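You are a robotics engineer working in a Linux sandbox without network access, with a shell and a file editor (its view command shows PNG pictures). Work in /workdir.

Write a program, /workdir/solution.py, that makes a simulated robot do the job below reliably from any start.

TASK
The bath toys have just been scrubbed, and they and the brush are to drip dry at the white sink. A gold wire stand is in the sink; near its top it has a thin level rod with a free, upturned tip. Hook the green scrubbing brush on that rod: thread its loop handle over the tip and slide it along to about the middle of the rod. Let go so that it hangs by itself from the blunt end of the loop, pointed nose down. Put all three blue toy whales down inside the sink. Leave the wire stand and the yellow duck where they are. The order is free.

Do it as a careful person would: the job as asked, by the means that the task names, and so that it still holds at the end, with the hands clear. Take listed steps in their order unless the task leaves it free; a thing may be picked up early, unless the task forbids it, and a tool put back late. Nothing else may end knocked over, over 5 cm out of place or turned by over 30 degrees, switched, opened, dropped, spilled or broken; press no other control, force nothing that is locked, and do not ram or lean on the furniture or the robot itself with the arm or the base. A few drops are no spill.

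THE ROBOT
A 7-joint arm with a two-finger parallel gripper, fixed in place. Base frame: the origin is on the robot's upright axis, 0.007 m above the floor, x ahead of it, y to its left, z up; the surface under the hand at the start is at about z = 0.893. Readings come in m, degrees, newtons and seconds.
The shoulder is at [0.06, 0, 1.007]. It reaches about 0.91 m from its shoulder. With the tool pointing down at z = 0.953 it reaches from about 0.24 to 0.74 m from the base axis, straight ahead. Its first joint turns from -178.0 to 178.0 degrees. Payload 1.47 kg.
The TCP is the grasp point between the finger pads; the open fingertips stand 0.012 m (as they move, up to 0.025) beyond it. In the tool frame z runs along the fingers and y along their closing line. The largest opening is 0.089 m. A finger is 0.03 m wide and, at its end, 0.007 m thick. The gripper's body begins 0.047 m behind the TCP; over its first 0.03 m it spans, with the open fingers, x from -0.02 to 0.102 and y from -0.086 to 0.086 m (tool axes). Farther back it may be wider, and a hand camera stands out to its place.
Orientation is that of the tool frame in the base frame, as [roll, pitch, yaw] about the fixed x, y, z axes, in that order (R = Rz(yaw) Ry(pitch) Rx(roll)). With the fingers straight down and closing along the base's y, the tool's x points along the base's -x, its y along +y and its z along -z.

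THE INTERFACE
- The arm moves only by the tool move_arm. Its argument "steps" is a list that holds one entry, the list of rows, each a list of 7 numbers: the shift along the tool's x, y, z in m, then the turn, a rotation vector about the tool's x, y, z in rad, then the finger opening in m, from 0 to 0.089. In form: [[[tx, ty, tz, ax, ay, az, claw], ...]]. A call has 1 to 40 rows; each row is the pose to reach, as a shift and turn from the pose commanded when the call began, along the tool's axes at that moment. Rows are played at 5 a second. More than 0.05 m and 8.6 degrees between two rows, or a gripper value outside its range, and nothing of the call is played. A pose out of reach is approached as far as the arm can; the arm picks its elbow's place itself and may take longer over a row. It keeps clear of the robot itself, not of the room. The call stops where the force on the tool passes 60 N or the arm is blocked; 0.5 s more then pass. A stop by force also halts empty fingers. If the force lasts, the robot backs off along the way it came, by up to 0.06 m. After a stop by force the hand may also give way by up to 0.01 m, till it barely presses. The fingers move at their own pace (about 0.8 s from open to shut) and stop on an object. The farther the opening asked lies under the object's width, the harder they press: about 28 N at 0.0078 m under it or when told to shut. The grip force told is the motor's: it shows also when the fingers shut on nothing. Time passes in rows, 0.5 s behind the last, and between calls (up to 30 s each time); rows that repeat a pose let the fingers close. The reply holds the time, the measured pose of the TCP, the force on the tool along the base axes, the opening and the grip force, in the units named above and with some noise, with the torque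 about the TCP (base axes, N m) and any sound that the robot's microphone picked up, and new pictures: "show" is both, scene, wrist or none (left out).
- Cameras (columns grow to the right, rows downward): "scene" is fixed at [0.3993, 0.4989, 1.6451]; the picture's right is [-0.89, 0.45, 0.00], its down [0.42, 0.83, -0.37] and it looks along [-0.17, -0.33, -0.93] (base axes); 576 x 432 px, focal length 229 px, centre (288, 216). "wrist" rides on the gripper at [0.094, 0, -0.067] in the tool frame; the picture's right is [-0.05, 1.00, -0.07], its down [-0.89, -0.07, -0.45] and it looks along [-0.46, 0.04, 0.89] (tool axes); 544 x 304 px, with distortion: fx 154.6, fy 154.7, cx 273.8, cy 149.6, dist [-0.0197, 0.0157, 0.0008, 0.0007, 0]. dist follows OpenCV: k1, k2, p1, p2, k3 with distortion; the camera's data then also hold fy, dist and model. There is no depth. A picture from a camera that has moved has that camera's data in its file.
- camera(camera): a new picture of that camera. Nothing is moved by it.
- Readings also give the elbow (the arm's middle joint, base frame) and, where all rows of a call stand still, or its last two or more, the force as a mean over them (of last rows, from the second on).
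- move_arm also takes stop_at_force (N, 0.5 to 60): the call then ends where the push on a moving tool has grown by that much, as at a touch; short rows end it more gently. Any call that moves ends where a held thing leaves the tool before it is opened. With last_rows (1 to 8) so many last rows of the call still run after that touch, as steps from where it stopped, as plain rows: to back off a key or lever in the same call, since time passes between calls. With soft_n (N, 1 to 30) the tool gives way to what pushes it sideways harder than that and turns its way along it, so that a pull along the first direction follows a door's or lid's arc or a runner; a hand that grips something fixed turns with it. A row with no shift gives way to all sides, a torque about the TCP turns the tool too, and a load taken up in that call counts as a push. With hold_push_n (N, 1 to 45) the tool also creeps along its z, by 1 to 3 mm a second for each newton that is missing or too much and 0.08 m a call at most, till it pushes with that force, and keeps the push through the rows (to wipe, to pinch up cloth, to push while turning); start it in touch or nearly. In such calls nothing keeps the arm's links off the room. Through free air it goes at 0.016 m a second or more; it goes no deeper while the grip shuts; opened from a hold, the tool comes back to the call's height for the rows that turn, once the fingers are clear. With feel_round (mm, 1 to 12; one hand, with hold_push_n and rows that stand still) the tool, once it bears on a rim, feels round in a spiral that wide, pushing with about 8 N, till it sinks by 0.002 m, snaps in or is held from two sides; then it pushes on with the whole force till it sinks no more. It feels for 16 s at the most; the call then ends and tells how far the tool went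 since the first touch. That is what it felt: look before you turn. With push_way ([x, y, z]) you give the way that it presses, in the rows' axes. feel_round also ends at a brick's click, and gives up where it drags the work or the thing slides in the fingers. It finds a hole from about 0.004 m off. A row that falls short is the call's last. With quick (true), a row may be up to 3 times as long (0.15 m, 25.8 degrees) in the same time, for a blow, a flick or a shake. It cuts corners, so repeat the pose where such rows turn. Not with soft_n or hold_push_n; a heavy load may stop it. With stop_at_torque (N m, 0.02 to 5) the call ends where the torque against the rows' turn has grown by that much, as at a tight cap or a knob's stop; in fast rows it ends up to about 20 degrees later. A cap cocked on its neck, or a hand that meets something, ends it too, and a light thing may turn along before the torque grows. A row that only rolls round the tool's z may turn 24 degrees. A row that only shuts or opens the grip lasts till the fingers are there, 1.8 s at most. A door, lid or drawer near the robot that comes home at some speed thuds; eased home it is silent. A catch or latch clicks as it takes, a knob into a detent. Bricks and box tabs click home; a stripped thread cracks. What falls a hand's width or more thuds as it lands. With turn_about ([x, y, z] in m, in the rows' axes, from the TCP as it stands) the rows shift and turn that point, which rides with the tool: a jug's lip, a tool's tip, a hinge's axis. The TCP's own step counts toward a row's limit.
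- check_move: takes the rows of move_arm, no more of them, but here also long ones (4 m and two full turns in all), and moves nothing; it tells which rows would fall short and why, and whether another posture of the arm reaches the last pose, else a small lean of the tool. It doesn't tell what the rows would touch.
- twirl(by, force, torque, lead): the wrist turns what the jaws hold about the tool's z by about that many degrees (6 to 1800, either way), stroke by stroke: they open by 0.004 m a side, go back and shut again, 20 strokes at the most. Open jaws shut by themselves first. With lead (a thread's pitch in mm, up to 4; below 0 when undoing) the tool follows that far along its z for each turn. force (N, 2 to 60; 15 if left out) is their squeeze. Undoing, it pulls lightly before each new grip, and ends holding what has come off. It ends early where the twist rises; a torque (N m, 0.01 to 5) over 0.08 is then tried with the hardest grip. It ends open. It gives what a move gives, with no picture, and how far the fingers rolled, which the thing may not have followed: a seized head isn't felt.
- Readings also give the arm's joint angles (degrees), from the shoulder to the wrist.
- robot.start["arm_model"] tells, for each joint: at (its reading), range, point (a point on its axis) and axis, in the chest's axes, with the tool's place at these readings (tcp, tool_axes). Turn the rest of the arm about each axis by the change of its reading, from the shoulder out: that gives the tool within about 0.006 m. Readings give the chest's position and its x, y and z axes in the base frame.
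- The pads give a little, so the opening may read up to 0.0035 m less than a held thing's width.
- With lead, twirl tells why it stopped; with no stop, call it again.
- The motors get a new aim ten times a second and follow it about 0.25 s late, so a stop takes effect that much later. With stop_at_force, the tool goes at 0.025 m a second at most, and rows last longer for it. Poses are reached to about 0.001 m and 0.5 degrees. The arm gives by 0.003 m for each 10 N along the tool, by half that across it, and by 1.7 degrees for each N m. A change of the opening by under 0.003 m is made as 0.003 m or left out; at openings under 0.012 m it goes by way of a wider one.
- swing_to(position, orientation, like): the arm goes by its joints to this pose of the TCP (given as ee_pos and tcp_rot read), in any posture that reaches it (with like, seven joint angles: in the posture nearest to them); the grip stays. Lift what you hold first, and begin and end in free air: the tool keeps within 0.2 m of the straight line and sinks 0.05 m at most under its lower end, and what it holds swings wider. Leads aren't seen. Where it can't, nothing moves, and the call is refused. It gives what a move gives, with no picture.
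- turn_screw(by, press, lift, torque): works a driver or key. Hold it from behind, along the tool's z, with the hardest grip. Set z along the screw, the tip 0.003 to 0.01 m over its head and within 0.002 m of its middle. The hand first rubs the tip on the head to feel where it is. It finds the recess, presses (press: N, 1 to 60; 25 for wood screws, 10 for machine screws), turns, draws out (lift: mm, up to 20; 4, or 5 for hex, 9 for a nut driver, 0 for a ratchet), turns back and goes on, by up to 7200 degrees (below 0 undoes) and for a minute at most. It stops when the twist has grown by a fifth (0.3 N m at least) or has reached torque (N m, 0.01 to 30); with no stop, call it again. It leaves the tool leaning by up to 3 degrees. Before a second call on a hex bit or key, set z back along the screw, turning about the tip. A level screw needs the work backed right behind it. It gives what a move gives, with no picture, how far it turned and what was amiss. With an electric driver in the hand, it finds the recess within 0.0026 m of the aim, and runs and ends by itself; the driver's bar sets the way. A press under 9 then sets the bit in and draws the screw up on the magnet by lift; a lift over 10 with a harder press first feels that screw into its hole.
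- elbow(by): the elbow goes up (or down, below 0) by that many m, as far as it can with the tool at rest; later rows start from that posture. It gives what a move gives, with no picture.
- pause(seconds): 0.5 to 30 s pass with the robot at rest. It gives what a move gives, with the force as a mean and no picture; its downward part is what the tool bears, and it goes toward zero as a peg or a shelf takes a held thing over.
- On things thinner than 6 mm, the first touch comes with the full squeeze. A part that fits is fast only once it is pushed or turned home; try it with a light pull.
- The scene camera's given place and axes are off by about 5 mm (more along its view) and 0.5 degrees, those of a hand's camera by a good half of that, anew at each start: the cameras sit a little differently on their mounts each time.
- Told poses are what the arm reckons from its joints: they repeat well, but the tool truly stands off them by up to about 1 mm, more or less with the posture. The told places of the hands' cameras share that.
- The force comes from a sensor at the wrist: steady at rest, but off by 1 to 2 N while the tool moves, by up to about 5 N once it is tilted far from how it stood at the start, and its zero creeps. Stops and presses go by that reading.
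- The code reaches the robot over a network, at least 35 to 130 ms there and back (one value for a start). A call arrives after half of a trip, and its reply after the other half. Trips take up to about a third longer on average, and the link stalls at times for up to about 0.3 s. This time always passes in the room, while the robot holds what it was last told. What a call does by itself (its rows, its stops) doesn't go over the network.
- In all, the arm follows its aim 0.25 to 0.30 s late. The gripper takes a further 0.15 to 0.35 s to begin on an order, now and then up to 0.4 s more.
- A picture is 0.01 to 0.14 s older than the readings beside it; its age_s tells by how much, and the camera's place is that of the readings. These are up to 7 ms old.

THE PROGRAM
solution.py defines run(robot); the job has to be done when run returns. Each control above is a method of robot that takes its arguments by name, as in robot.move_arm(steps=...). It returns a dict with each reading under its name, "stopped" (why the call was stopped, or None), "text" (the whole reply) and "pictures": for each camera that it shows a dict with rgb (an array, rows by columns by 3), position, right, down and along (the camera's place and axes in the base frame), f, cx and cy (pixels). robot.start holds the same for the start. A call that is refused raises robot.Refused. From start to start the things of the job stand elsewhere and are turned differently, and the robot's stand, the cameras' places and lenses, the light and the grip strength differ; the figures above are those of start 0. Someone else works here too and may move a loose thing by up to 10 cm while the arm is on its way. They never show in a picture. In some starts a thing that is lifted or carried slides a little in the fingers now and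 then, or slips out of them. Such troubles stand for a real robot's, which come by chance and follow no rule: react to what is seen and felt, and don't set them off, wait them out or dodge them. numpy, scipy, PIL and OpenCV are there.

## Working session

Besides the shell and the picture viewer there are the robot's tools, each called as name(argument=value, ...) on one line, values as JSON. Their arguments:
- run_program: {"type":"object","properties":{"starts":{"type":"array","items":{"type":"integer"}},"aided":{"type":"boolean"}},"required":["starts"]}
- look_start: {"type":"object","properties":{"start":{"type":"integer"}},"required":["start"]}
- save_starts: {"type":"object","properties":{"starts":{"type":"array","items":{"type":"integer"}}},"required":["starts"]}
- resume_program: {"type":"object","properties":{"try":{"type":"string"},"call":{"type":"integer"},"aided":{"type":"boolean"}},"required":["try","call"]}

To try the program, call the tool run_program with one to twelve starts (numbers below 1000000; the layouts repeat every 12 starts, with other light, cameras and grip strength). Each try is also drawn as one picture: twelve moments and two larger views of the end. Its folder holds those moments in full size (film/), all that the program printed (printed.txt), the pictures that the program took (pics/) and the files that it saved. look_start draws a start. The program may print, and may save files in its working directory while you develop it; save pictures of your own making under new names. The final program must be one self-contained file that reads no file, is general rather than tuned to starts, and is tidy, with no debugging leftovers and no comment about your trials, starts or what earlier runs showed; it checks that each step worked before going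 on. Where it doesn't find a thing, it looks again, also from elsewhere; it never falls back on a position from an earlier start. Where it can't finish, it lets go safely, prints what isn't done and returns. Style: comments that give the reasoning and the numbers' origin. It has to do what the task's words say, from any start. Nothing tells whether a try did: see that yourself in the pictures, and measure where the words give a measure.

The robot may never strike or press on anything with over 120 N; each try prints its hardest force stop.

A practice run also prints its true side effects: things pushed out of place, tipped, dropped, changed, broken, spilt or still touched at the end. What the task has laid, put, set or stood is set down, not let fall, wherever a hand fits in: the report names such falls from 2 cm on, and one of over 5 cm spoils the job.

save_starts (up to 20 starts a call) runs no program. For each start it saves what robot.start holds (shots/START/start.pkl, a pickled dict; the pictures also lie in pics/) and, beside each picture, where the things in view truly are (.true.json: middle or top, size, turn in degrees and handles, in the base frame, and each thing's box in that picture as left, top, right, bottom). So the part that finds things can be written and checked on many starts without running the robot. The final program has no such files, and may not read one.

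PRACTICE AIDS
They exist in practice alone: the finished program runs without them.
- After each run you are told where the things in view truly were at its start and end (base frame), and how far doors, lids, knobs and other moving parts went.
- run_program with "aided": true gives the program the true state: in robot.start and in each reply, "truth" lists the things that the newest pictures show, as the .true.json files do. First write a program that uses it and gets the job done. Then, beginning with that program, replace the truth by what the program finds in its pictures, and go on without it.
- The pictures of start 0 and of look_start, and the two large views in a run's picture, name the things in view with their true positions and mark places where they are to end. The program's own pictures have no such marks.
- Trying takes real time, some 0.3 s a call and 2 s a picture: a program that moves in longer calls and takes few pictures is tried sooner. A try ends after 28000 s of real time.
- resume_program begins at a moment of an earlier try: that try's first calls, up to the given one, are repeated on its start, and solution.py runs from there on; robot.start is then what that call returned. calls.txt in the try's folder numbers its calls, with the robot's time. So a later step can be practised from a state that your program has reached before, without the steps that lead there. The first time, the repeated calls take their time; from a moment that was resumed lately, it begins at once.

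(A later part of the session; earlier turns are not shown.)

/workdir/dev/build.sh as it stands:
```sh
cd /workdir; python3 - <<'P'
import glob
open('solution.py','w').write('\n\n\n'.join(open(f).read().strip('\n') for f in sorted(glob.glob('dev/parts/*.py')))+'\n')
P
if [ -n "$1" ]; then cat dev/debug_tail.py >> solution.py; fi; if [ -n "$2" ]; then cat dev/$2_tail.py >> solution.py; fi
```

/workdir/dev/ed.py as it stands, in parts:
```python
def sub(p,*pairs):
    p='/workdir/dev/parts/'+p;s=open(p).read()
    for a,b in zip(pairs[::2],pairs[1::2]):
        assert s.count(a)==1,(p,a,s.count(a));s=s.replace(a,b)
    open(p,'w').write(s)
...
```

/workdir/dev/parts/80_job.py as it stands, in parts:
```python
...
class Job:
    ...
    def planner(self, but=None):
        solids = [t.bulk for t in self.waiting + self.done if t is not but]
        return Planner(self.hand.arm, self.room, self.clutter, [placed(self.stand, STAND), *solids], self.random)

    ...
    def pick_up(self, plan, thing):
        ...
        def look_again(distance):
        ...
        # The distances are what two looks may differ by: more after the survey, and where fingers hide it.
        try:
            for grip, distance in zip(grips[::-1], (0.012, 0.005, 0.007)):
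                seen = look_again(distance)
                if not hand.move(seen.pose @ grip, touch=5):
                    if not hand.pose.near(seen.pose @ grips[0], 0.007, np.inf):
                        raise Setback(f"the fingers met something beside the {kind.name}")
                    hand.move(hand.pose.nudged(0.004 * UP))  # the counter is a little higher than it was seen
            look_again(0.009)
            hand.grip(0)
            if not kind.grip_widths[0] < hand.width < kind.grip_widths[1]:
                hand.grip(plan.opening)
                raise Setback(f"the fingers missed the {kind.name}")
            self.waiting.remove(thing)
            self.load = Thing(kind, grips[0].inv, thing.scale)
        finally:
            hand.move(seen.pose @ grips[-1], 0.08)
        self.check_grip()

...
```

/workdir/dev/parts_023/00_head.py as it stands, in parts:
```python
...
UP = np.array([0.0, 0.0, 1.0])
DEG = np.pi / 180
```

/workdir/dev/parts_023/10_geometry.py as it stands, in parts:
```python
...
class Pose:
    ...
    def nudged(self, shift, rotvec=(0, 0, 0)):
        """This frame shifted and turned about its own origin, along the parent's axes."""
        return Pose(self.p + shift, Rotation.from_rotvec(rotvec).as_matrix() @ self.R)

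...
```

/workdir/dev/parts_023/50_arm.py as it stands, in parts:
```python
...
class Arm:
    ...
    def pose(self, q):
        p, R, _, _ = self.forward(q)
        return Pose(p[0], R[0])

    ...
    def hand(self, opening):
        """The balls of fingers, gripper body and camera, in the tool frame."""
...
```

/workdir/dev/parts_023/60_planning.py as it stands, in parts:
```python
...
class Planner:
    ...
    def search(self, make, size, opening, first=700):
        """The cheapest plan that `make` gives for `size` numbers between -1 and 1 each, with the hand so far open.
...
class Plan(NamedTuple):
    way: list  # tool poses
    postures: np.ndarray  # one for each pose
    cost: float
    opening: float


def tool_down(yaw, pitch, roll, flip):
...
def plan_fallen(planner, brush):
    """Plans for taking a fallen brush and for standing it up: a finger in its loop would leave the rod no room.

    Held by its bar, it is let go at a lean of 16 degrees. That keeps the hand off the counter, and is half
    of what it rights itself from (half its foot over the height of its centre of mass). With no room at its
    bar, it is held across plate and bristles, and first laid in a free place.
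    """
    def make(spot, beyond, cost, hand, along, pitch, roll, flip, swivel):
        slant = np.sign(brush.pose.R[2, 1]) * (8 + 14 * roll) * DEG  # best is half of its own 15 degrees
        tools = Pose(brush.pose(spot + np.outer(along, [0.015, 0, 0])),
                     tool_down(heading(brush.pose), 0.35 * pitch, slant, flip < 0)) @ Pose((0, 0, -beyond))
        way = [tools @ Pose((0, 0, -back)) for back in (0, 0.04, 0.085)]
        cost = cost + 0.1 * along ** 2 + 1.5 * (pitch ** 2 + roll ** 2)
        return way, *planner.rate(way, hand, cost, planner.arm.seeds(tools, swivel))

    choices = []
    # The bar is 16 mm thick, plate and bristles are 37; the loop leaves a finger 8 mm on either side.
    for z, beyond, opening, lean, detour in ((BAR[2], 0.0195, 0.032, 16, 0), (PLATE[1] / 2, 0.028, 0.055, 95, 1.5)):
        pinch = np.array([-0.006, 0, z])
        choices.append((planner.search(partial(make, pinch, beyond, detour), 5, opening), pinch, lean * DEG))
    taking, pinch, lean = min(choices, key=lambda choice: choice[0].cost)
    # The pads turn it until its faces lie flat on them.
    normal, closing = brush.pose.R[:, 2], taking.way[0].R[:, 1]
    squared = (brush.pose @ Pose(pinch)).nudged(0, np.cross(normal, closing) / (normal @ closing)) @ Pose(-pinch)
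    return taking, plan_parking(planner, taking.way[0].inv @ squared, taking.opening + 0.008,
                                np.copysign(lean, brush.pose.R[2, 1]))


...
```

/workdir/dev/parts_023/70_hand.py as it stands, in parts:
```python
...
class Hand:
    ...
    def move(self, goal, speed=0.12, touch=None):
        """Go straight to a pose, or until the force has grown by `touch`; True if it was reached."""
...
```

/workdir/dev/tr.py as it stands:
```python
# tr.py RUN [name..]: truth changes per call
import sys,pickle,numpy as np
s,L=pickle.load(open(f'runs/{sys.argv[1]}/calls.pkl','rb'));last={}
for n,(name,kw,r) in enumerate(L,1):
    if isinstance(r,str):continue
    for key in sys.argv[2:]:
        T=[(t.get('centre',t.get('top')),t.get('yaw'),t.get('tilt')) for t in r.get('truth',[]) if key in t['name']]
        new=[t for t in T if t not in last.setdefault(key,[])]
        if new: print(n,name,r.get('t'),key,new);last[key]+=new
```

run_program(starts=[40,45,48], aided=true)

```text
start 40: the program ran to its end; ended at 351 s after 226 calls; force stops 0; side effects: none; picture: runs/035_start40/film.png
truly, at the start (base frame, m): scrubbing brush middle [0.621, -0.04, 0.937], turned -49.0 degrees; roll stand arm top [0.351, -0.458, 1.08], turned -118.0 degrees; toy whale middle [0.573, 0.142, 0.92], turned -107.0 degrees; utility sink middle [0.365, -0.639, 0.425], turned -129.0 degrees; toy whale middle [0.842, -0.095, 0.92], turned 53.0 degrees; toy whale middle [0.776, 0.087, 0.92], turned 7.0 degrees; sun lotion bottle flip lid middle [0.512, -0.299, 1.072], turned to -0.0 degrees (shut 0.0, open 150.0); sun lotion bottle middle [0.512, -0.299, 0.982], turned -28.0 degrees
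truly, at the end (base frame, m): scrubbing brush middle [0.353, -0.452, 1.025], turned 62.0 degrees; roll stand arm top [0.351, -0.458, 1.08], turned -118.0 degrees; toy whale middle [0.216, -0.635, 0.57], turned 84.0 degrees; utility sink middle [0.365, -0.639, 0.425], turned -129.0 degrees; toy whale middle [0.167, -0.691, 0.57], turned -66.0 degrees; toy whale middle [0.124, -0.623, 0.57], turned 108.0 degrees; tap spout middle [0.491, -0.742, 1.125], turned to 0.0 degrees (shut 0.0, open 60.0); measuring jug middle [0.069, -0.978, 0.969], turned 171.0 degrees
truly, parts that move: sun lotion bottle flip lid turns from 0 (shut) to 150 (open) degrees: -0 at the start, -0 to -0 on the way, -0 at the end; washing machine soap drawer slides from 0 (shut) to 200 (open) mm: 0 at the start, 0 to 0 on the way, 0 at the end; tap spout turns from 0 (shut) to 60 (open) degrees: 0 at the start, 0 to 0 on the way, 0 at the end; hand soap pump slides from 0 (shut) to 12 (open) mm: -0 at the start, -0 to -0 on the way, -0 at the end; second counter drawer slides from 0 (shut) to 390 (open) mm: 0 at the start, 0 to 0 on the way, 0 at the end; hot tap turns from 0 (shut) to 85 (open) degrees: 0 at the start, 0 to 0 on the way, 0 at the end
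Looking again: the brush has slid too far in the fingers.
The brush hangs on the rod and the whales are in the sink.

start 45: the program ran to its end; ended at 680 s after 482 calls; force stops 0; side effects: none; picture: runs/035_start45/film.png
truly, at the start (base frame, m): scrubbing brush middle [0.443, 0.229, 0.933], turned 145.0 degrees; roll stand arm top [0.485, -0.191, 1.075], turned -85.0 degrees; toy whale middle [0.546, 0.496, 0.917], turned -95.0 degrees; utility sink middle [0.613, -0.355, 0.421], turned -96.0 degrees; toy whale middle [0.582, 0.355, 0.917], turned -85.0 degrees; toy whale middle [0.405, 0.471, 0.917], turned -125.0 degrees
truly, at the end (base frame, m): scrubbing brush middle [0.52, -0.123, 0.583], turned -10.0 degrees; roll stand arm top [0.477, -0.197, 1.075], turned -79.0 degrees; toy whale middle [0.598, -0.514, 0.567], turned -173.0 degrees; utility sink middle [0.613, -0.355, 0.421], turned -96.0 degrees; toy whale middle [0.419, -0.448, 0.567], turned -65.0 degrees; toy whale middle [0.513, -0.445, 0.567], turned 22.0 degrees; tap spout middle [0.775, -0.372, 1.121], turned to 0.0 degrees (shut 0.0, open 60.0); measuring jug middle [0.552, -0.8, 0.965], turned -156.0 degrees
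truly, parts that move: hand soap pump slides from 0 (shut) to 12 (open) mm: -0 at the start, -0 to -0 on the way, -0 at the end; shower gel bottle flip lid turns from 0 (shut) to 150 (open) degrees: -0 at the start, -0 to -0 on the way, -0 at the end; tap spout turns from 0 (shut) to 60 (open) degrees: 0 at the start, 0 to 0 on the way, 0 at the end; cold tap turns from 0 (shut) to 85 (open) degrees: -0 at the start, -0 to -0 on the way, -0 at the end; hot tap turns from 0 (shut) to 85 (open) degrees: 0 at the start, 0 to 0 on the way, 0 at the end; second counter drawer slides from 0 (shut) to 390 (open) mm: 0 at the start, 0 to 0 on the way, 0 at the end
Looking again: the brush has slid too far in the fingers.
Looking again: the brush has slipped out.
Looking again: the fallen brush has slipped out.
Looking again: the fallen brush has slipped out.
Looking again: the fallen brush has slipped out.
Looking again: the fallen brush has slipped out.
Looking again: the fallen brush has slipped out.
Not done: the brush does not hang at the middle of the rod.

start 48: the program ran to its end; ended at 319 s after 217 calls; force stops 0; side effects: none; picture: runs/035_start48/film.png
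truly, at the start (base frame, m): scrubbing brush middle [0.359, 0.14, 0.935], turned 82.0 degrees; roll stand arm top [0.518, -0.125, 1.078], turned -86.0 degrees; toy whale middle [0.351, 0.616, 0.918], turned -67.0 degrees; utility sink middle [0.653, -0.251, 0.423], turned -83.0 degrees; toy whale middle [0.548, 0.222, 0.918], turned 127.0 degrees; toy whale middle [0.527, 0.497, 0.918], turned -70.0 degrees; shower gel bottle flip lid middle [0.274, 0.329, 1.08], turned to -0.0 degrees (shut 0.0, open 150.0); shower gel bottle middle [0.274, 0.329, 0.985], turned 128.0 degrees; laundry capsule middle [0.642, 0.21, 0.907], turned 90.0 degrees
truly, at the end (base frame, m): scrubbing brush middle [0.518, -0.119, 1.023], turned 93.0 degrees; roll stand arm top [0.518, -0.125, 1.078], turned -86.0 degrees; toy whale middle [0.62, -0.409, 0.568], turned -155.0 degrees; utility sink middle [0.653, -0.251, 0.423], turned -83.0 degrees; toy whale middle [0.55, -0.377, 0.568], turned -37.0 degrees; toy whale middle [0.676, -0.336, 0.568], turned -94.0 degrees; tap spout middle [0.815, -0.232, 1.123], turned to 0.0 degrees (shut 0.0, open 60.0)
truly, parts that move: shower gel bottle flip lid turns from 0 (shut) to 150 (open) degrees: -0 at the start, -0 to -0 on the way, -0 at the end; tap spout turns from 0 (shut) to 60 (open) degrees: 0 at the start, 0 to 0 on the way, 0 at the end; cold tap turns from 0 (shut) to 85 (open) degrees: -0 at the start, -0 to -0 on the way, -0 at the end; hot tap turns from 0 (shut) to 85 (open) degrees: 0 at the start, 0 to 0 on the way, 0 at the end
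Looking again: the brush has slid too far in the fingers.
The brush hangs on the rod and the whales are in the sink.
```

```bash
cd /workdir; grep -A14 "plan_fallen" runs/035_start45/log.txt | grep "plan_fallen\|fit_outline" | cut -c1-150 | awk '/plan_fallen/{print; n=0} /fit_outline/{n++; if(n==3) print}'; grep -B5 "Looking again: the.*slipped" runs/035_start45/log.txt | sed 's/q\[[^]]*\]//; s/dq.*\]//' | cut -c1-135; python3 dev/tr.py 035_start45 "scrubbing brush" "roll stand arm" | sed -n '12,60p' | sed 's/scrubbing brush//' | cut -c1-80
```

```text
 plan_fallen [2.0s] cost 0.01 room[-0.183  0.68   0.038] z[-0.02 -0.13 -0.99] arm 164(#20) hand 47 fing 10 op0.032 || cost 0.02 room[-0.227  0.445  0.
 fit_outline [0.0s] fallen brush [0.478 0.269 0.932] rpy[103  -3 166] s1.00 m0.88 d[-0.7  1.9 -0.1] a[ 0.1 -0.3 -0. ]
 plan_fallen [2.7s] cost 0.01 room[-0.184  0.688  0.038] z[-0.01 -0.13 -0.99] arm 164(#20) hand 47 fing 10 op0.032 || cost 0.02 room[-0.259  0.412  0.
 fit_outline [0.0s] fallen brush [0.477 0.276 0.931] rpy[103  -3 166] s1.00 m0.86 d[-0.2 -0.  -0.3] a[0.1 0.1 0.1]
 plan_fallen [2.6s] cost 0.00 room[-0.184  0.733  0.036] z[-0.02 -0.13 -0.99] arm 162(#20) hand 45 fing 8 op0.032 || cost 0.03 room[-0.228  0.529  0.0
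 fit_outline [0.0s] fallen brush [0.483 0.322 0.935] rpy[105  -2 163] s1.00 m0.85 d[-0.4  3.1 -0.9] a[ 0.1  0.2 -0.1]
 plan_fallen [4.4s] cost 0.01 room[-0.187  0.761  0.038] z[-0.05 -0.12 -0.99] arm 164(#20) hand 48 fing 11 op0.032 || cost 0.02 room[-0.198  0.412  0.
 fit_outline [0.0s] fallen brush [0.471 0.356 0.933] rpy[104  -3 153] s1.00 m0.89 d[-0.1  1.7  0.2] a[ 0.1  0.  -0.1]
 plan_fallen [1.9s] cost 0.00 room[-0.239  0.287  0.034] z[ 0.02  0.15 -0.99] arm 162(#20) hand 50 fing 12 op0.032 || cost 0.03 room[-0.164  0.432  0.
 fit_outline [0.0s] fallen brush [0.429 0.03  0.933] rpy[106  -3 -15] s1.00 m0.87 d[0.4 2.8 0.4] a[-0.2 -0.1  0.2]
 refine_stand [0.0s] [ 0.483 -0.186  1.079] yaw 4.8 share 0.89
   #178 t278 move_ p[ 0.355 -0.164  1.061]  F[-1.5, -1.9, -0.6] w0.0259  
 route [0.9s] 2 risk 0.01
   #179 t280 swing p[ 0.339 -0.151  1.311]  F[-1.2, -1.5, -0.8] w0.0259  
   #180 t282 swing p[0.441 0.229 1.052]  F[-0.6, 0.9, 0.6] w0.0000  the held thing left the tool; the commanded pose is now the measure
Looking again: the brush has slipped out.
--
   #218 t332 move_ p[0.504 0.342 0.933]  F[-0.6, -0.2, 0.4] w0.0318  
 fit_outline [0.0s] fallen brush [0.477 0.269 0.931] rpy[103  -3 166] s1.00 m0.85 d[ 1.1  0.4 -0.5] a[-0.  -0.2  0. ]
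   #220 t334 move_ p[0.504 0.342 0.933]  F[-0.2, -0.4, 0.3] w0.0171  
   #221 t336 move_ p[0.505 0.35  0.995]  F[-0.6, -0.2, 0.3] w0.0000  stopped in row 5: the held thing left the tool; the commanded pose
   #222 t337 move_ p[0.505 0.35  0.995]  F[-0.6, 0.1, 0.3] w0.0000  
Looking again: the fallen brush has slipped out.
--
   #260 t390 move_ p[0.501 0.349 0.932]  F[-0.6, -0.2, 0.7] w0.0315  
 fit_outline [0.0s] fallen brush [0.477 0.277 0.931] rpy[103  -3 166] s1.00 m0.86 d[0.5 0.5 0.2] a[0.1 0.3 0.4]
   #262 t392 move_ p[0.501 0.349 0.932]  F[-0.5, -0.1, 0.8] w0.0178  
   #263 t394 move_ p[0.504 0.36  1.017]  F[-0.5, -0.5, 0.8] w0.0000  stopped in row 6: the held thing left the tool; the commanded pose
   #264 t395 move_ p[0.504 0.36  1.016]  F[-0.5, -0.3, 0.7] w0.0000  
Looking again: the fallen brush has slipped out.
--
   #303 t448 move_ p[0.508 0.394 0.935]  F[-0.5, -0.4, 1.0] w0.0315  
 fit_outline [0.0s] fallen brush [0.482 0.323 0.933] rpy[105  -2 162] s1.00 m0.85 d[ 0.7  1.8 -0.1] a[-0.1 -0.5  0.1]
   #305 t449 move_ p[0.508 0.394 0.934]  F[-0.1, -0.4, 0.8] w0.0171  
   #306 t451 move_ p[0.512 0.404 1.018]  F[-0.6, -0.5, 0.6] w0.0000  stopped in row 6: the held thing left the tool; the commanded pose
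   #307 t452 move_ p[0.512 0.404 1.018]  F[-0.4, -0.2, 1.0] w0.0000  
Looking again: the fallen brush has slipped out.
--
   #349 t512 swing p[0.511 0.275 1.026]  F[-0.9, -1.0, -0.5] w0.0171  
   #350 t515 swing p[0.459 0.077 1.077]  F[-1.7, -1.9, 0.3] w0.0171  
   #351 t520 move_ p[0.459 0.076 0.989]  F[-2.0, -2.2, 2.0] w0.0105  
   #352 t520 move_ p[0.459 0.076 0.989]  F[-1.9, -2.3, 2.1] w0.0000  stopped in row 1: the held thing left the tool; the commanded pose
   #353 t521 move_ p[0.459 0.076 0.989]  F[-1.9, -2.3, 2.1] w0.0000  
Looking again: the fallen brush has slipped out.
--
   #394 t575 move_ p[ 0.402 -0.053  1.015]  F[-0.4, 0.4, -1.1] w0.0175  
 route [0.0s] 1 risk 0.00
   #395 t578 swing p[0.494 0.093 1.076]  F[-1.9, -2.2, 0.5] w0.0175  
   #396 t580 move_ p[0.493 0.093 1.033]  F[-2.2, -2.1, 1.6] w0.0000  stopped in row 2: the held thing left the tool; the commanded pose
   #397 t581 move_ p[0.493 0.092 1.033]  F[-2.1, -1.8, 1.7] w0.0000  
Looking again: the fallen brush has slipped out.
59 move_arm 86.0  [([0.439, 0.231, 0.937], 146.0, 3)]
60 move_arm 87.8  [([0.439, 0.232, 0.933], 146.0, 0)]
174 move_arm 271.8  [([0.439, 0.232, 0.991], 146.0, 0)]
175 swing_to 275.0  [([0.364, -0.218, 1.226], 95.0, 76)]
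176 swing_to 276.4  [([0.36, -0.219, 1.041], 96.0, 76)]
178 move_arm 277.7  [([0.36, -0.219, 1.042], 96.0, 76)]
179 swing_to 280.4  [([0.344, -0.202, 1.281], 109.0, 64)]
180 swing_to 282.5  [([0.485, 0.304, 0.919], 168.0, 97)]
181 swing_to 285.3  [([0.485, 0.309, 0.917], 166.0, 106)]
220 move_arm 334.2  [([0.485, 0.31, 0.917], 166.0, 107)]
221 move_arm 335.7  [([0.487, 0.318, 0.917], 165.0, 106)]
262 move_arm 391.8  [([0.487, 0.317, 0.917], 165.0, 106)]
263 move_arm 393.7  [([0.493, 0.361, 0.917], 163.0, 106)]
264 move_arm 394.8  [([0.493, 0.362, 0.917], 162.0, 106)]
306 move_arm 451.1  [([0.488, 0.393, 0.917], 152.0, 106)]
347 move_arm 507.9  [([0.488, 0.394, 0.917], 152.0, 107)]
348 move_arm 509.7  [([0.493, 0.403, 1.0], 151.0, 107)]
349 swing_to 512.3  [([0.53, 0.241, 1.017], -135.0, 110)]
350 swing_to 515.4  [([0.457, 0.06, 1.04], -20.0, 19)]
351 move_arm 519.5  [([0.423, -0.001, 0.925], -21.0, 113)]
352 move_arm 519.9  [([0.419, -0.01, 0.917], -15.0, 108)]
353 move_arm 521.1  [([0.419, -0.01, 0.917], -15.0, 106)]
393 move_arm 573.5  [([0.419, -0.01, 0.917], -16.0, 107)]
394 move_arm 575.3  [([0.415, -0.021, 1.0], -16.0, 107)]
395 swing_to 577.8  [([0.494, 0.078, 1.041], -10.0, 17)]
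396 move_arm 580.0  [([0.463, -0.081, 0.886], -36.0, 135)]
397 move_arm 581.4  [([0.52, -0.123, 0.583], -10.0, 170)]
397 move_arm 581.4 roll stand arm [([0.477, -0.197, 1.075], -79.0, None)]
```

```bash
cd /workdir && python3 - <<'P'
import sys; sys.path.insert(0,'dev')
from ed import *
sub('60_planning.py',"""    cost: float
    opening: float
""","""    cost: float
    opening: float
    feel: bool = False  # whether the fingertips feel their way down to the surface before they grip
""","""        choices.append((planner.search(partial(make, pinch, beyond, detour), 5, opening), pinch, lean * DEG))
""","""        plan = planner.search(partial(make, pinch, beyond, detour), 5, opening)
        # The bar's middle lies 13 mm over the surface, and its height is seen to about 10 mm only.
        choices.append((plan._replace(feel=not detour), pinch, lean * DEG))
""")
sub('80_job.py',"""            look_again(0.009)
""","""            look_again(0.009)
            if plan.feel:
                hand.move(hand.pose.nudged(-0.02 * UP), 0.007, touch=3)
                hand.move(hand.pose.nudged(0.0015 * UP))
""")
P
sh dev/build.sh dbg && timeout 550 python3 dev/smoke.py 026_start32 2>&1 | tail -3; sed -n 181,186p runs/035_start45/calls.txt
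```

```text
The brush hangs on the rod and the whales are in the sink.

181 285.3 s swing_to
182 286.7 s swing_to
183 288.9 s move_arm
184 289.7 s swing_to
185 289.7 s camera
186 291.7 s swing_to
```

resume_program(try="035_start45", call=186, aided=true)

```text
start 45: the program ran to its end; ended at 558 s after 191 calls; force stops 0; side effects: none; picture: runs/036_start45/film.png
truly, at the start (base frame, m): scrubbing brush middle [0.443, 0.229, 0.933], turned 145.0 degrees; roll stand arm top [0.485, -0.191, 1.075], turned -85.0 degrees; toy whale middle [0.546, 0.496, 0.917], turned -95.0 degrees; utility sink middle [0.613, -0.355, 0.421], turned -96.0 degrees; toy whale middle [0.582, 0.355, 0.917], turned -85.0 degrees; toy whale middle [0.405, 0.471, 0.917], turned -125.0 degrees
truly, at the end (base frame, m): scrubbing brush middle [0.484, -0.185, 1.021], turned 95.0 degrees; roll stand arm top [0.485, -0.191, 1.075], turned -85.0 degrees; toy whale middle [0.598, -0.514, 0.567], turned -173.0 degrees; utility sink middle [0.613, -0.355, 0.421], turned -96.0 degrees; toy whale middle [0.419, -0.448, 0.567], turned -65.0 degrees; toy whale middle [0.513, -0.445, 0.567], turned 22.0 degrees; tap spout middle [0.775, -0.372, 1.121], turned to 0.0 degrees (shut 0.0, open 60.0)
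truly, parts that move: hand soap pump slides from 0 (shut) to 12 (open) mm: -0 at the start, -0 to -0 on the way, -0 at the end; shower gel bottle flip lid turns from 0 (shut) to 150 (open) degrees: -0 at the start, -0 to -0 on the way, -0 at the end; tap spout turns from 0 (shut) to 60 (open) degrees: 0 at the start, 0 to 0 on the way, 0 at the end; cold tap turns from 0 (shut) to 85 (open) degrees: -0 at the start, -0 to -0 on the way, -0 at the end; hot tap turns from 0 (shut) to 85 (open) degrees: 0 at the start, 0 to 0 on the way, 0 at the end; second counter drawer slides from 0 (shut) to 390 (open) mm: 0 at the start, 0 to 0 on the way, 0 at the end
Looking again: the fallen brush has slipped out.
The brush hangs on the rod and the whales are in the sink.
```

```bash
cd /workdir && grep -A28 "plan_fallen" runs/036_start45/log.txt | grep "#" | sed 's/q\[[^]]*\]//; s/dq.*\]//' | cut -c1-125 | sed -n 6,22p
```

```text
   #44 t360 move_ p[0.502 0.347 0.97 ]  F[-0.3, -0.2, 0.4] w0.0318  
   #46 t362 move_ p[0.502 0.342 0.933]  F[-0.5, -0.2, 0.7] w0.0318  
   #48 t366 move_ p[0.502 0.342 0.918]  F[-0.4, -0.5, 1.2] w0.0318  stopped in row 14: the force on the tool changed by as mu
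   #49 t366 move_ p[0.502 0.342 0.919]  F[-0.7, -0.1, 0.5] w0.0318  
   #50 t368 move_ p[0.502 0.342 0.92 ]  F[-0.6, -0.1, 0.5] w0.0178  
   #51 t369 move_ p[0.503 0.35  0.981]  F[-0.9, -0.2, 1.3] w0.0000  stopped in row 5: the held thing left the tool; the comma
   #52 t370 move_ p[0.503 0.35  0.981]  F[-0.5, -0.1, 0.8] w0.0000  
   #53 t372 swing p[0.573 0.266 1.179]  F[-0.2, -0.5, -0.6] w0.0000  
   #54 t374 swing p[ 0.615 -0.207  1.199]  F[-0.6, -0.5, 0.4] w0.0000  
   #55 t376 swing p[ 0.281 -0.552  1.208]  F[-0.5, -0.5, 0.5] w0.0000  
   #56 t379 move_ p[ 0.282 -0.553  1.207]  F[-0.6, -0.5, 0.5] w0.0889  
   #57 t380 swing p[ 0.282 -0.553  1.208]  F[-0.7, -0.7, 0.6] w0.0889  
   #59 t381 swing p[ 0.334 -0.392  1.286]  F[-0.6, -0.3, 0.7] w0.0889  
   #61 t382 swing p[ 0.382 -0.173  1.285]  F[-0.8, 0.3, 0.5] w0.0889  
   #63 t384 swing p[0.411 0.074 1.285]  F[-0.6, 0.2, 0.7] w0.0889  
   #65 t386 swing p[0.412 0.3   1.284]  F[-0.3, -0.4, 0.6] w0.0889  
   #67 t387 swing p[0.404 0.486 1.207]  F[-0.2, 0.0, 0.6] w0.0889  
```

```bash
cd /workdir; sh dev/build.sh dbg sink
```

```text
(no output)
```

run_program(starts=[49,50,54,56], aided=true)

```text
start 49: the program ran to its end; ended at 396 s after 262 calls; force stops 0; side effects: none; picture: runs/037_start49/film.png
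truly, at the start (base frame, m): scrubbing brush middle [0.601, 0.104, 0.944], turned 93.0 degrees; roll stand arm top [0.542, -0.164, 1.086], turned -71.0 degrees; toy whale middle [0.511, 0.395, 0.928], turned 117.0 degrees; utility sink middle [0.693, -0.304, 0.432], turned -87.0 degrees; toy whale middle [0.531, 0.242, 0.928], turned 12.0 degrees; toy whale middle [0.575, 0.54, 0.928], turned 95.0 degrees
truly, at the end (base frame, m): scrubbing brush middle [0.54, -0.158, 1.032], turned 109.0 degrees; roll stand arm top [0.542, -0.164, 1.086], turned -71.0 degrees; toy whale middle [0.487, -0.396, 0.575], turned 83.0 degrees; utility sink middle [0.693, -0.304, 0.432], turned -87.0 degrees; toy whale middle [0.589, -0.408, 0.578], turned -74.0 degrees; toy whale middle [0.555, -0.48, 0.578], turned -82.0 degrees; tap spout middle [0.855, -0.296, 1.132], turned to 0.0 degrees (shut 0.0, open 60.0); measuring jug middle [0.703, -0.754, 0.976], turned -147.0 degrees
truly, parts that move: tap spout turns from 0 (shut) to 60 (open) degrees: 0 at the start, 0 to 0 on the way, 0 at the end; hand soap pump slides from 0 (shut) to 12 (open) mm: -0 at the start, -0 to -0 on the way, -0 at the end; hot tap turns from 0 (shut) to 85 (open) degrees: 0 at the start, 0 to 0 on the way, 0 at the end; cold tap turns from 0 (shut) to 85 (open) degrees: -0 at the start, -0 to -0 on the way, -0 at the end; travel wash bottle flip lid turns from 0 (shut) to 150 (open) degrees: -0 at the start, -0 to -0 on the way, -0 at the end; second counter drawer slides from 0 (shut) to 390 (open) mm: 0 at the start, 0 to 0 on the way, 0 at the end
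Looking again: TEST: dropped in sink.
The brush hangs on the rod and the whales are in the sink.

start 50: the program ran to its end; ended at 389 s after 265 calls; force stops 0; side effects: none; picture: runs/037_start50/film.png
truly, at the start (base frame, m): scrubbing brush middle [0.47, 0.209, 0.94], turned 138.0 degrees; roll stand arm top [0.5, -0.152, 1.082], turned -72.0 degrees; toy whale middle [0.296, 0.299, 0.923], turned 132.0 degrees; utility sink middle [0.644, -0.264, 0.428], turned -85.0 degrees; toy whale middle [0.427, 0.402, 0.923], turned 49.0 degrees; toy whale middle [0.529, 0.422, 0.923], turned 94.0 degrees
truly, at the end (base frame, m): scrubbing brush middle [0.5, -0.146, 1.028], turned 107.0 degrees; roll stand arm top [0.5, -0.152, 1.082], turned -72.0 degrees; toy whale middle [0.589, -0.362, 0.573], turned -37.0 degrees; utility sink middle [0.644, -0.264, 0.428], turned -85.0 degrees; toy whale middle [0.52, -0.401, 0.573], turned -30.0 degrees; toy whale middle [0.473, -0.337, 0.573], turned -79.0 degrees; tap spout middle [0.806, -0.249, 1.128], turned to 0.0 degrees (shut 0.0, open 60.0)
truly, parts that move: tap spout turns from 0 (shut) to 60 (open) degrees: 0 at the start, 0 to 0 on the way, 0 at the end; cold tap turns from 0 (shut) to 85 (open) degrees: -0 at the start, -0 to -0 on the way, -0 at the end; hot tap turns from 0 (shut) to 85 (open) degrees: 0 at the start, 0 to 0 on the way, 0 at the end; second counter drawer slides from 0 (shut) to 390 (open) mm: 0 at the start, 0 to 0 on the way, 0 at the end; hand soap pump slides from 0 (shut) to 12 (open) mm: -0 at the start, -0 to -0 on the way, -0 at the end
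Looking again: TEST: dropped in sink.
The brush hangs on the rod and the whales are in the sink.

start 54: the program ran to its end; ended at 527 s after 348 calls; force stops 0; side effects: none; picture: runs/037_start54/film.png
truly, at the start (base frame, m): scrubbing brush middle [0.426, 0.064, 0.951], turned -75.0 degrees; roll stand arm top [0.536, -0.178, 1.094], turned -76.0 degrees; toy whale middle [0.564, 0.324, 0.935], turned -116.0 degrees; utility sink middle [0.683, -0.313, 0.439], turned -90.0 degrees; toy whale middle [0.601, 0.21, 0.935], turned -123.0 degrees; toy whale middle [0.6, 0.127, 0.935], turned -177.0 degrees; rubber duck middle [0.435, 0.401, 0.931], turned 90.0 degrees
truly, at the end (base frame, m): scrubbing brush middle [0.534, -0.173, 1.039], turned 103.0 degrees; roll stand arm top [0.536, -0.178, 1.094], turned -76.0 degrees; toy whale middle [0.441, -0.433, 0.585], turned 141.0 degrees; utility sink middle [0.683, -0.313, 0.439], turned -90.0 degrees; toy whale middle [0.52, -0.4, 0.585], turned -132.0 degrees; toy whale middle [0.508, -0.469, 0.585], turned -54.0 degrees; tap spout middle [0.846, -0.311, 1.139], turned to 0.0 degrees (shut 0.0, open 60.0); measuring jug middle [0.673, -0.762, 0.983], turned -150.0 degrees
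truly, parts that move: tap spout turns from 0 (shut) to 60 (open) degrees: 0 at the start, 0 to 0 on the way, 0 at the end; cold tap turns from 0 (shut) to 85 (open) degrees: -0 at the start, -0 to -0 on the way, -0 at the end; hot tap turns from 0 (shut) to 85 (open) degrees: 0 at the start, 0 to 0 on the way, 0 at the end
Looking again: TEST: dropped in sink.
Looking again: the fingers met something beside the fallen brush.
The brush hangs on the rod and the whales are in the sink.

start 56: the program ran to its end; ended at 364 s after 248 calls; force stops 0; side effects: none; picture: runs/037_start56/film.png
truly, at the start (base frame, m): scrubbing brush middle [0.573, 0.051, 0.947], turned 38.0 degrees; roll stand arm top [0.478, -0.162, 1.089], turned -88.0 degrees; toy whale middle [0.514, 0.364, 0.929], turned -96.0 degrees; utility sink middle [0.608, -0.325, 0.435], turned -95.0 degrees; toy whale middle [0.578, 0.503, 0.929], turned 11.0 degrees; toy whale middle [0.634, 0.304, 0.929], turned 0.0 degrees
truly, at the end (base frame, m): scrubbing brush middle [0.478, -0.156, 1.035], turned 91.0 degrees; roll stand arm top [0.478, -0.162, 1.089], turned -88.0 degrees; toy whale middle [0.491, -0.438, 0.579], turned 114.0 degrees; utility sink middle [0.608, -0.325, 0.435], turned -95.0 degrees; toy whale middle [0.563, -0.486, 0.579], turned -158.0 degrees; toy whale middle [0.501, -0.36, 0.579], turned 114.0 degrees; tap spout middle [0.77, -0.34, 1.135], turned to 0.0 degrees (shut 0.0, open 60.0)
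truly, parts that move: serum bottle flip lid turns from 0 (shut) to 150 (open) degrees: -0 at the start, -0 to -0 on the way, -0 at the end; tap spout turns from 0 (shut) to 60 (open) degrees: 0 at the start, 0 to 0 on the way, 0 at the end; hand soap pump slides from 0 (shut) to 12 (open) mm: -0 at the start, -0 to -0 on the way, -0 at the end; hot tap turns from 0 (shut) to 85 (open) degrees: 0 at the start, 0 to 0 on the way, 0 at the end; cold tap turns from 0 (shut) to 85 (open) degrees: -0 at the start, -0 to -0 on the way, -0 at the end; second counter drawer slides from 0 (shut) to 390 (open) mm: 0 at the start, 0 to 0 on the way, 0 at the end
Looking again: the brush is not where it was.
Looking again: TEST: dropped in sink.
The brush hangs on the rod and the whales are in the sink.
```

```bash
cd /workdir; sh dev/build.sh && awk 'length>120' solution.py | wc -l; grep -n -i "truth\|trial\|debug\|DEV ONLY\|TEST\|open(\|pickle\|start [0-9]\|layout" solution.py; python3 -c "import solution" && diff dev/solution_023.py solution.py | grep -c '^[<>]'; tail -4 solution.py
```

```text
0
41
            print(f"Looking again: {setback}.")
        if fruitless == 3:  # three surveys running have found nothing to work on
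            break
    print(f"Not done: {' and '.join(job.undone()) or 'the last check'}.")
```

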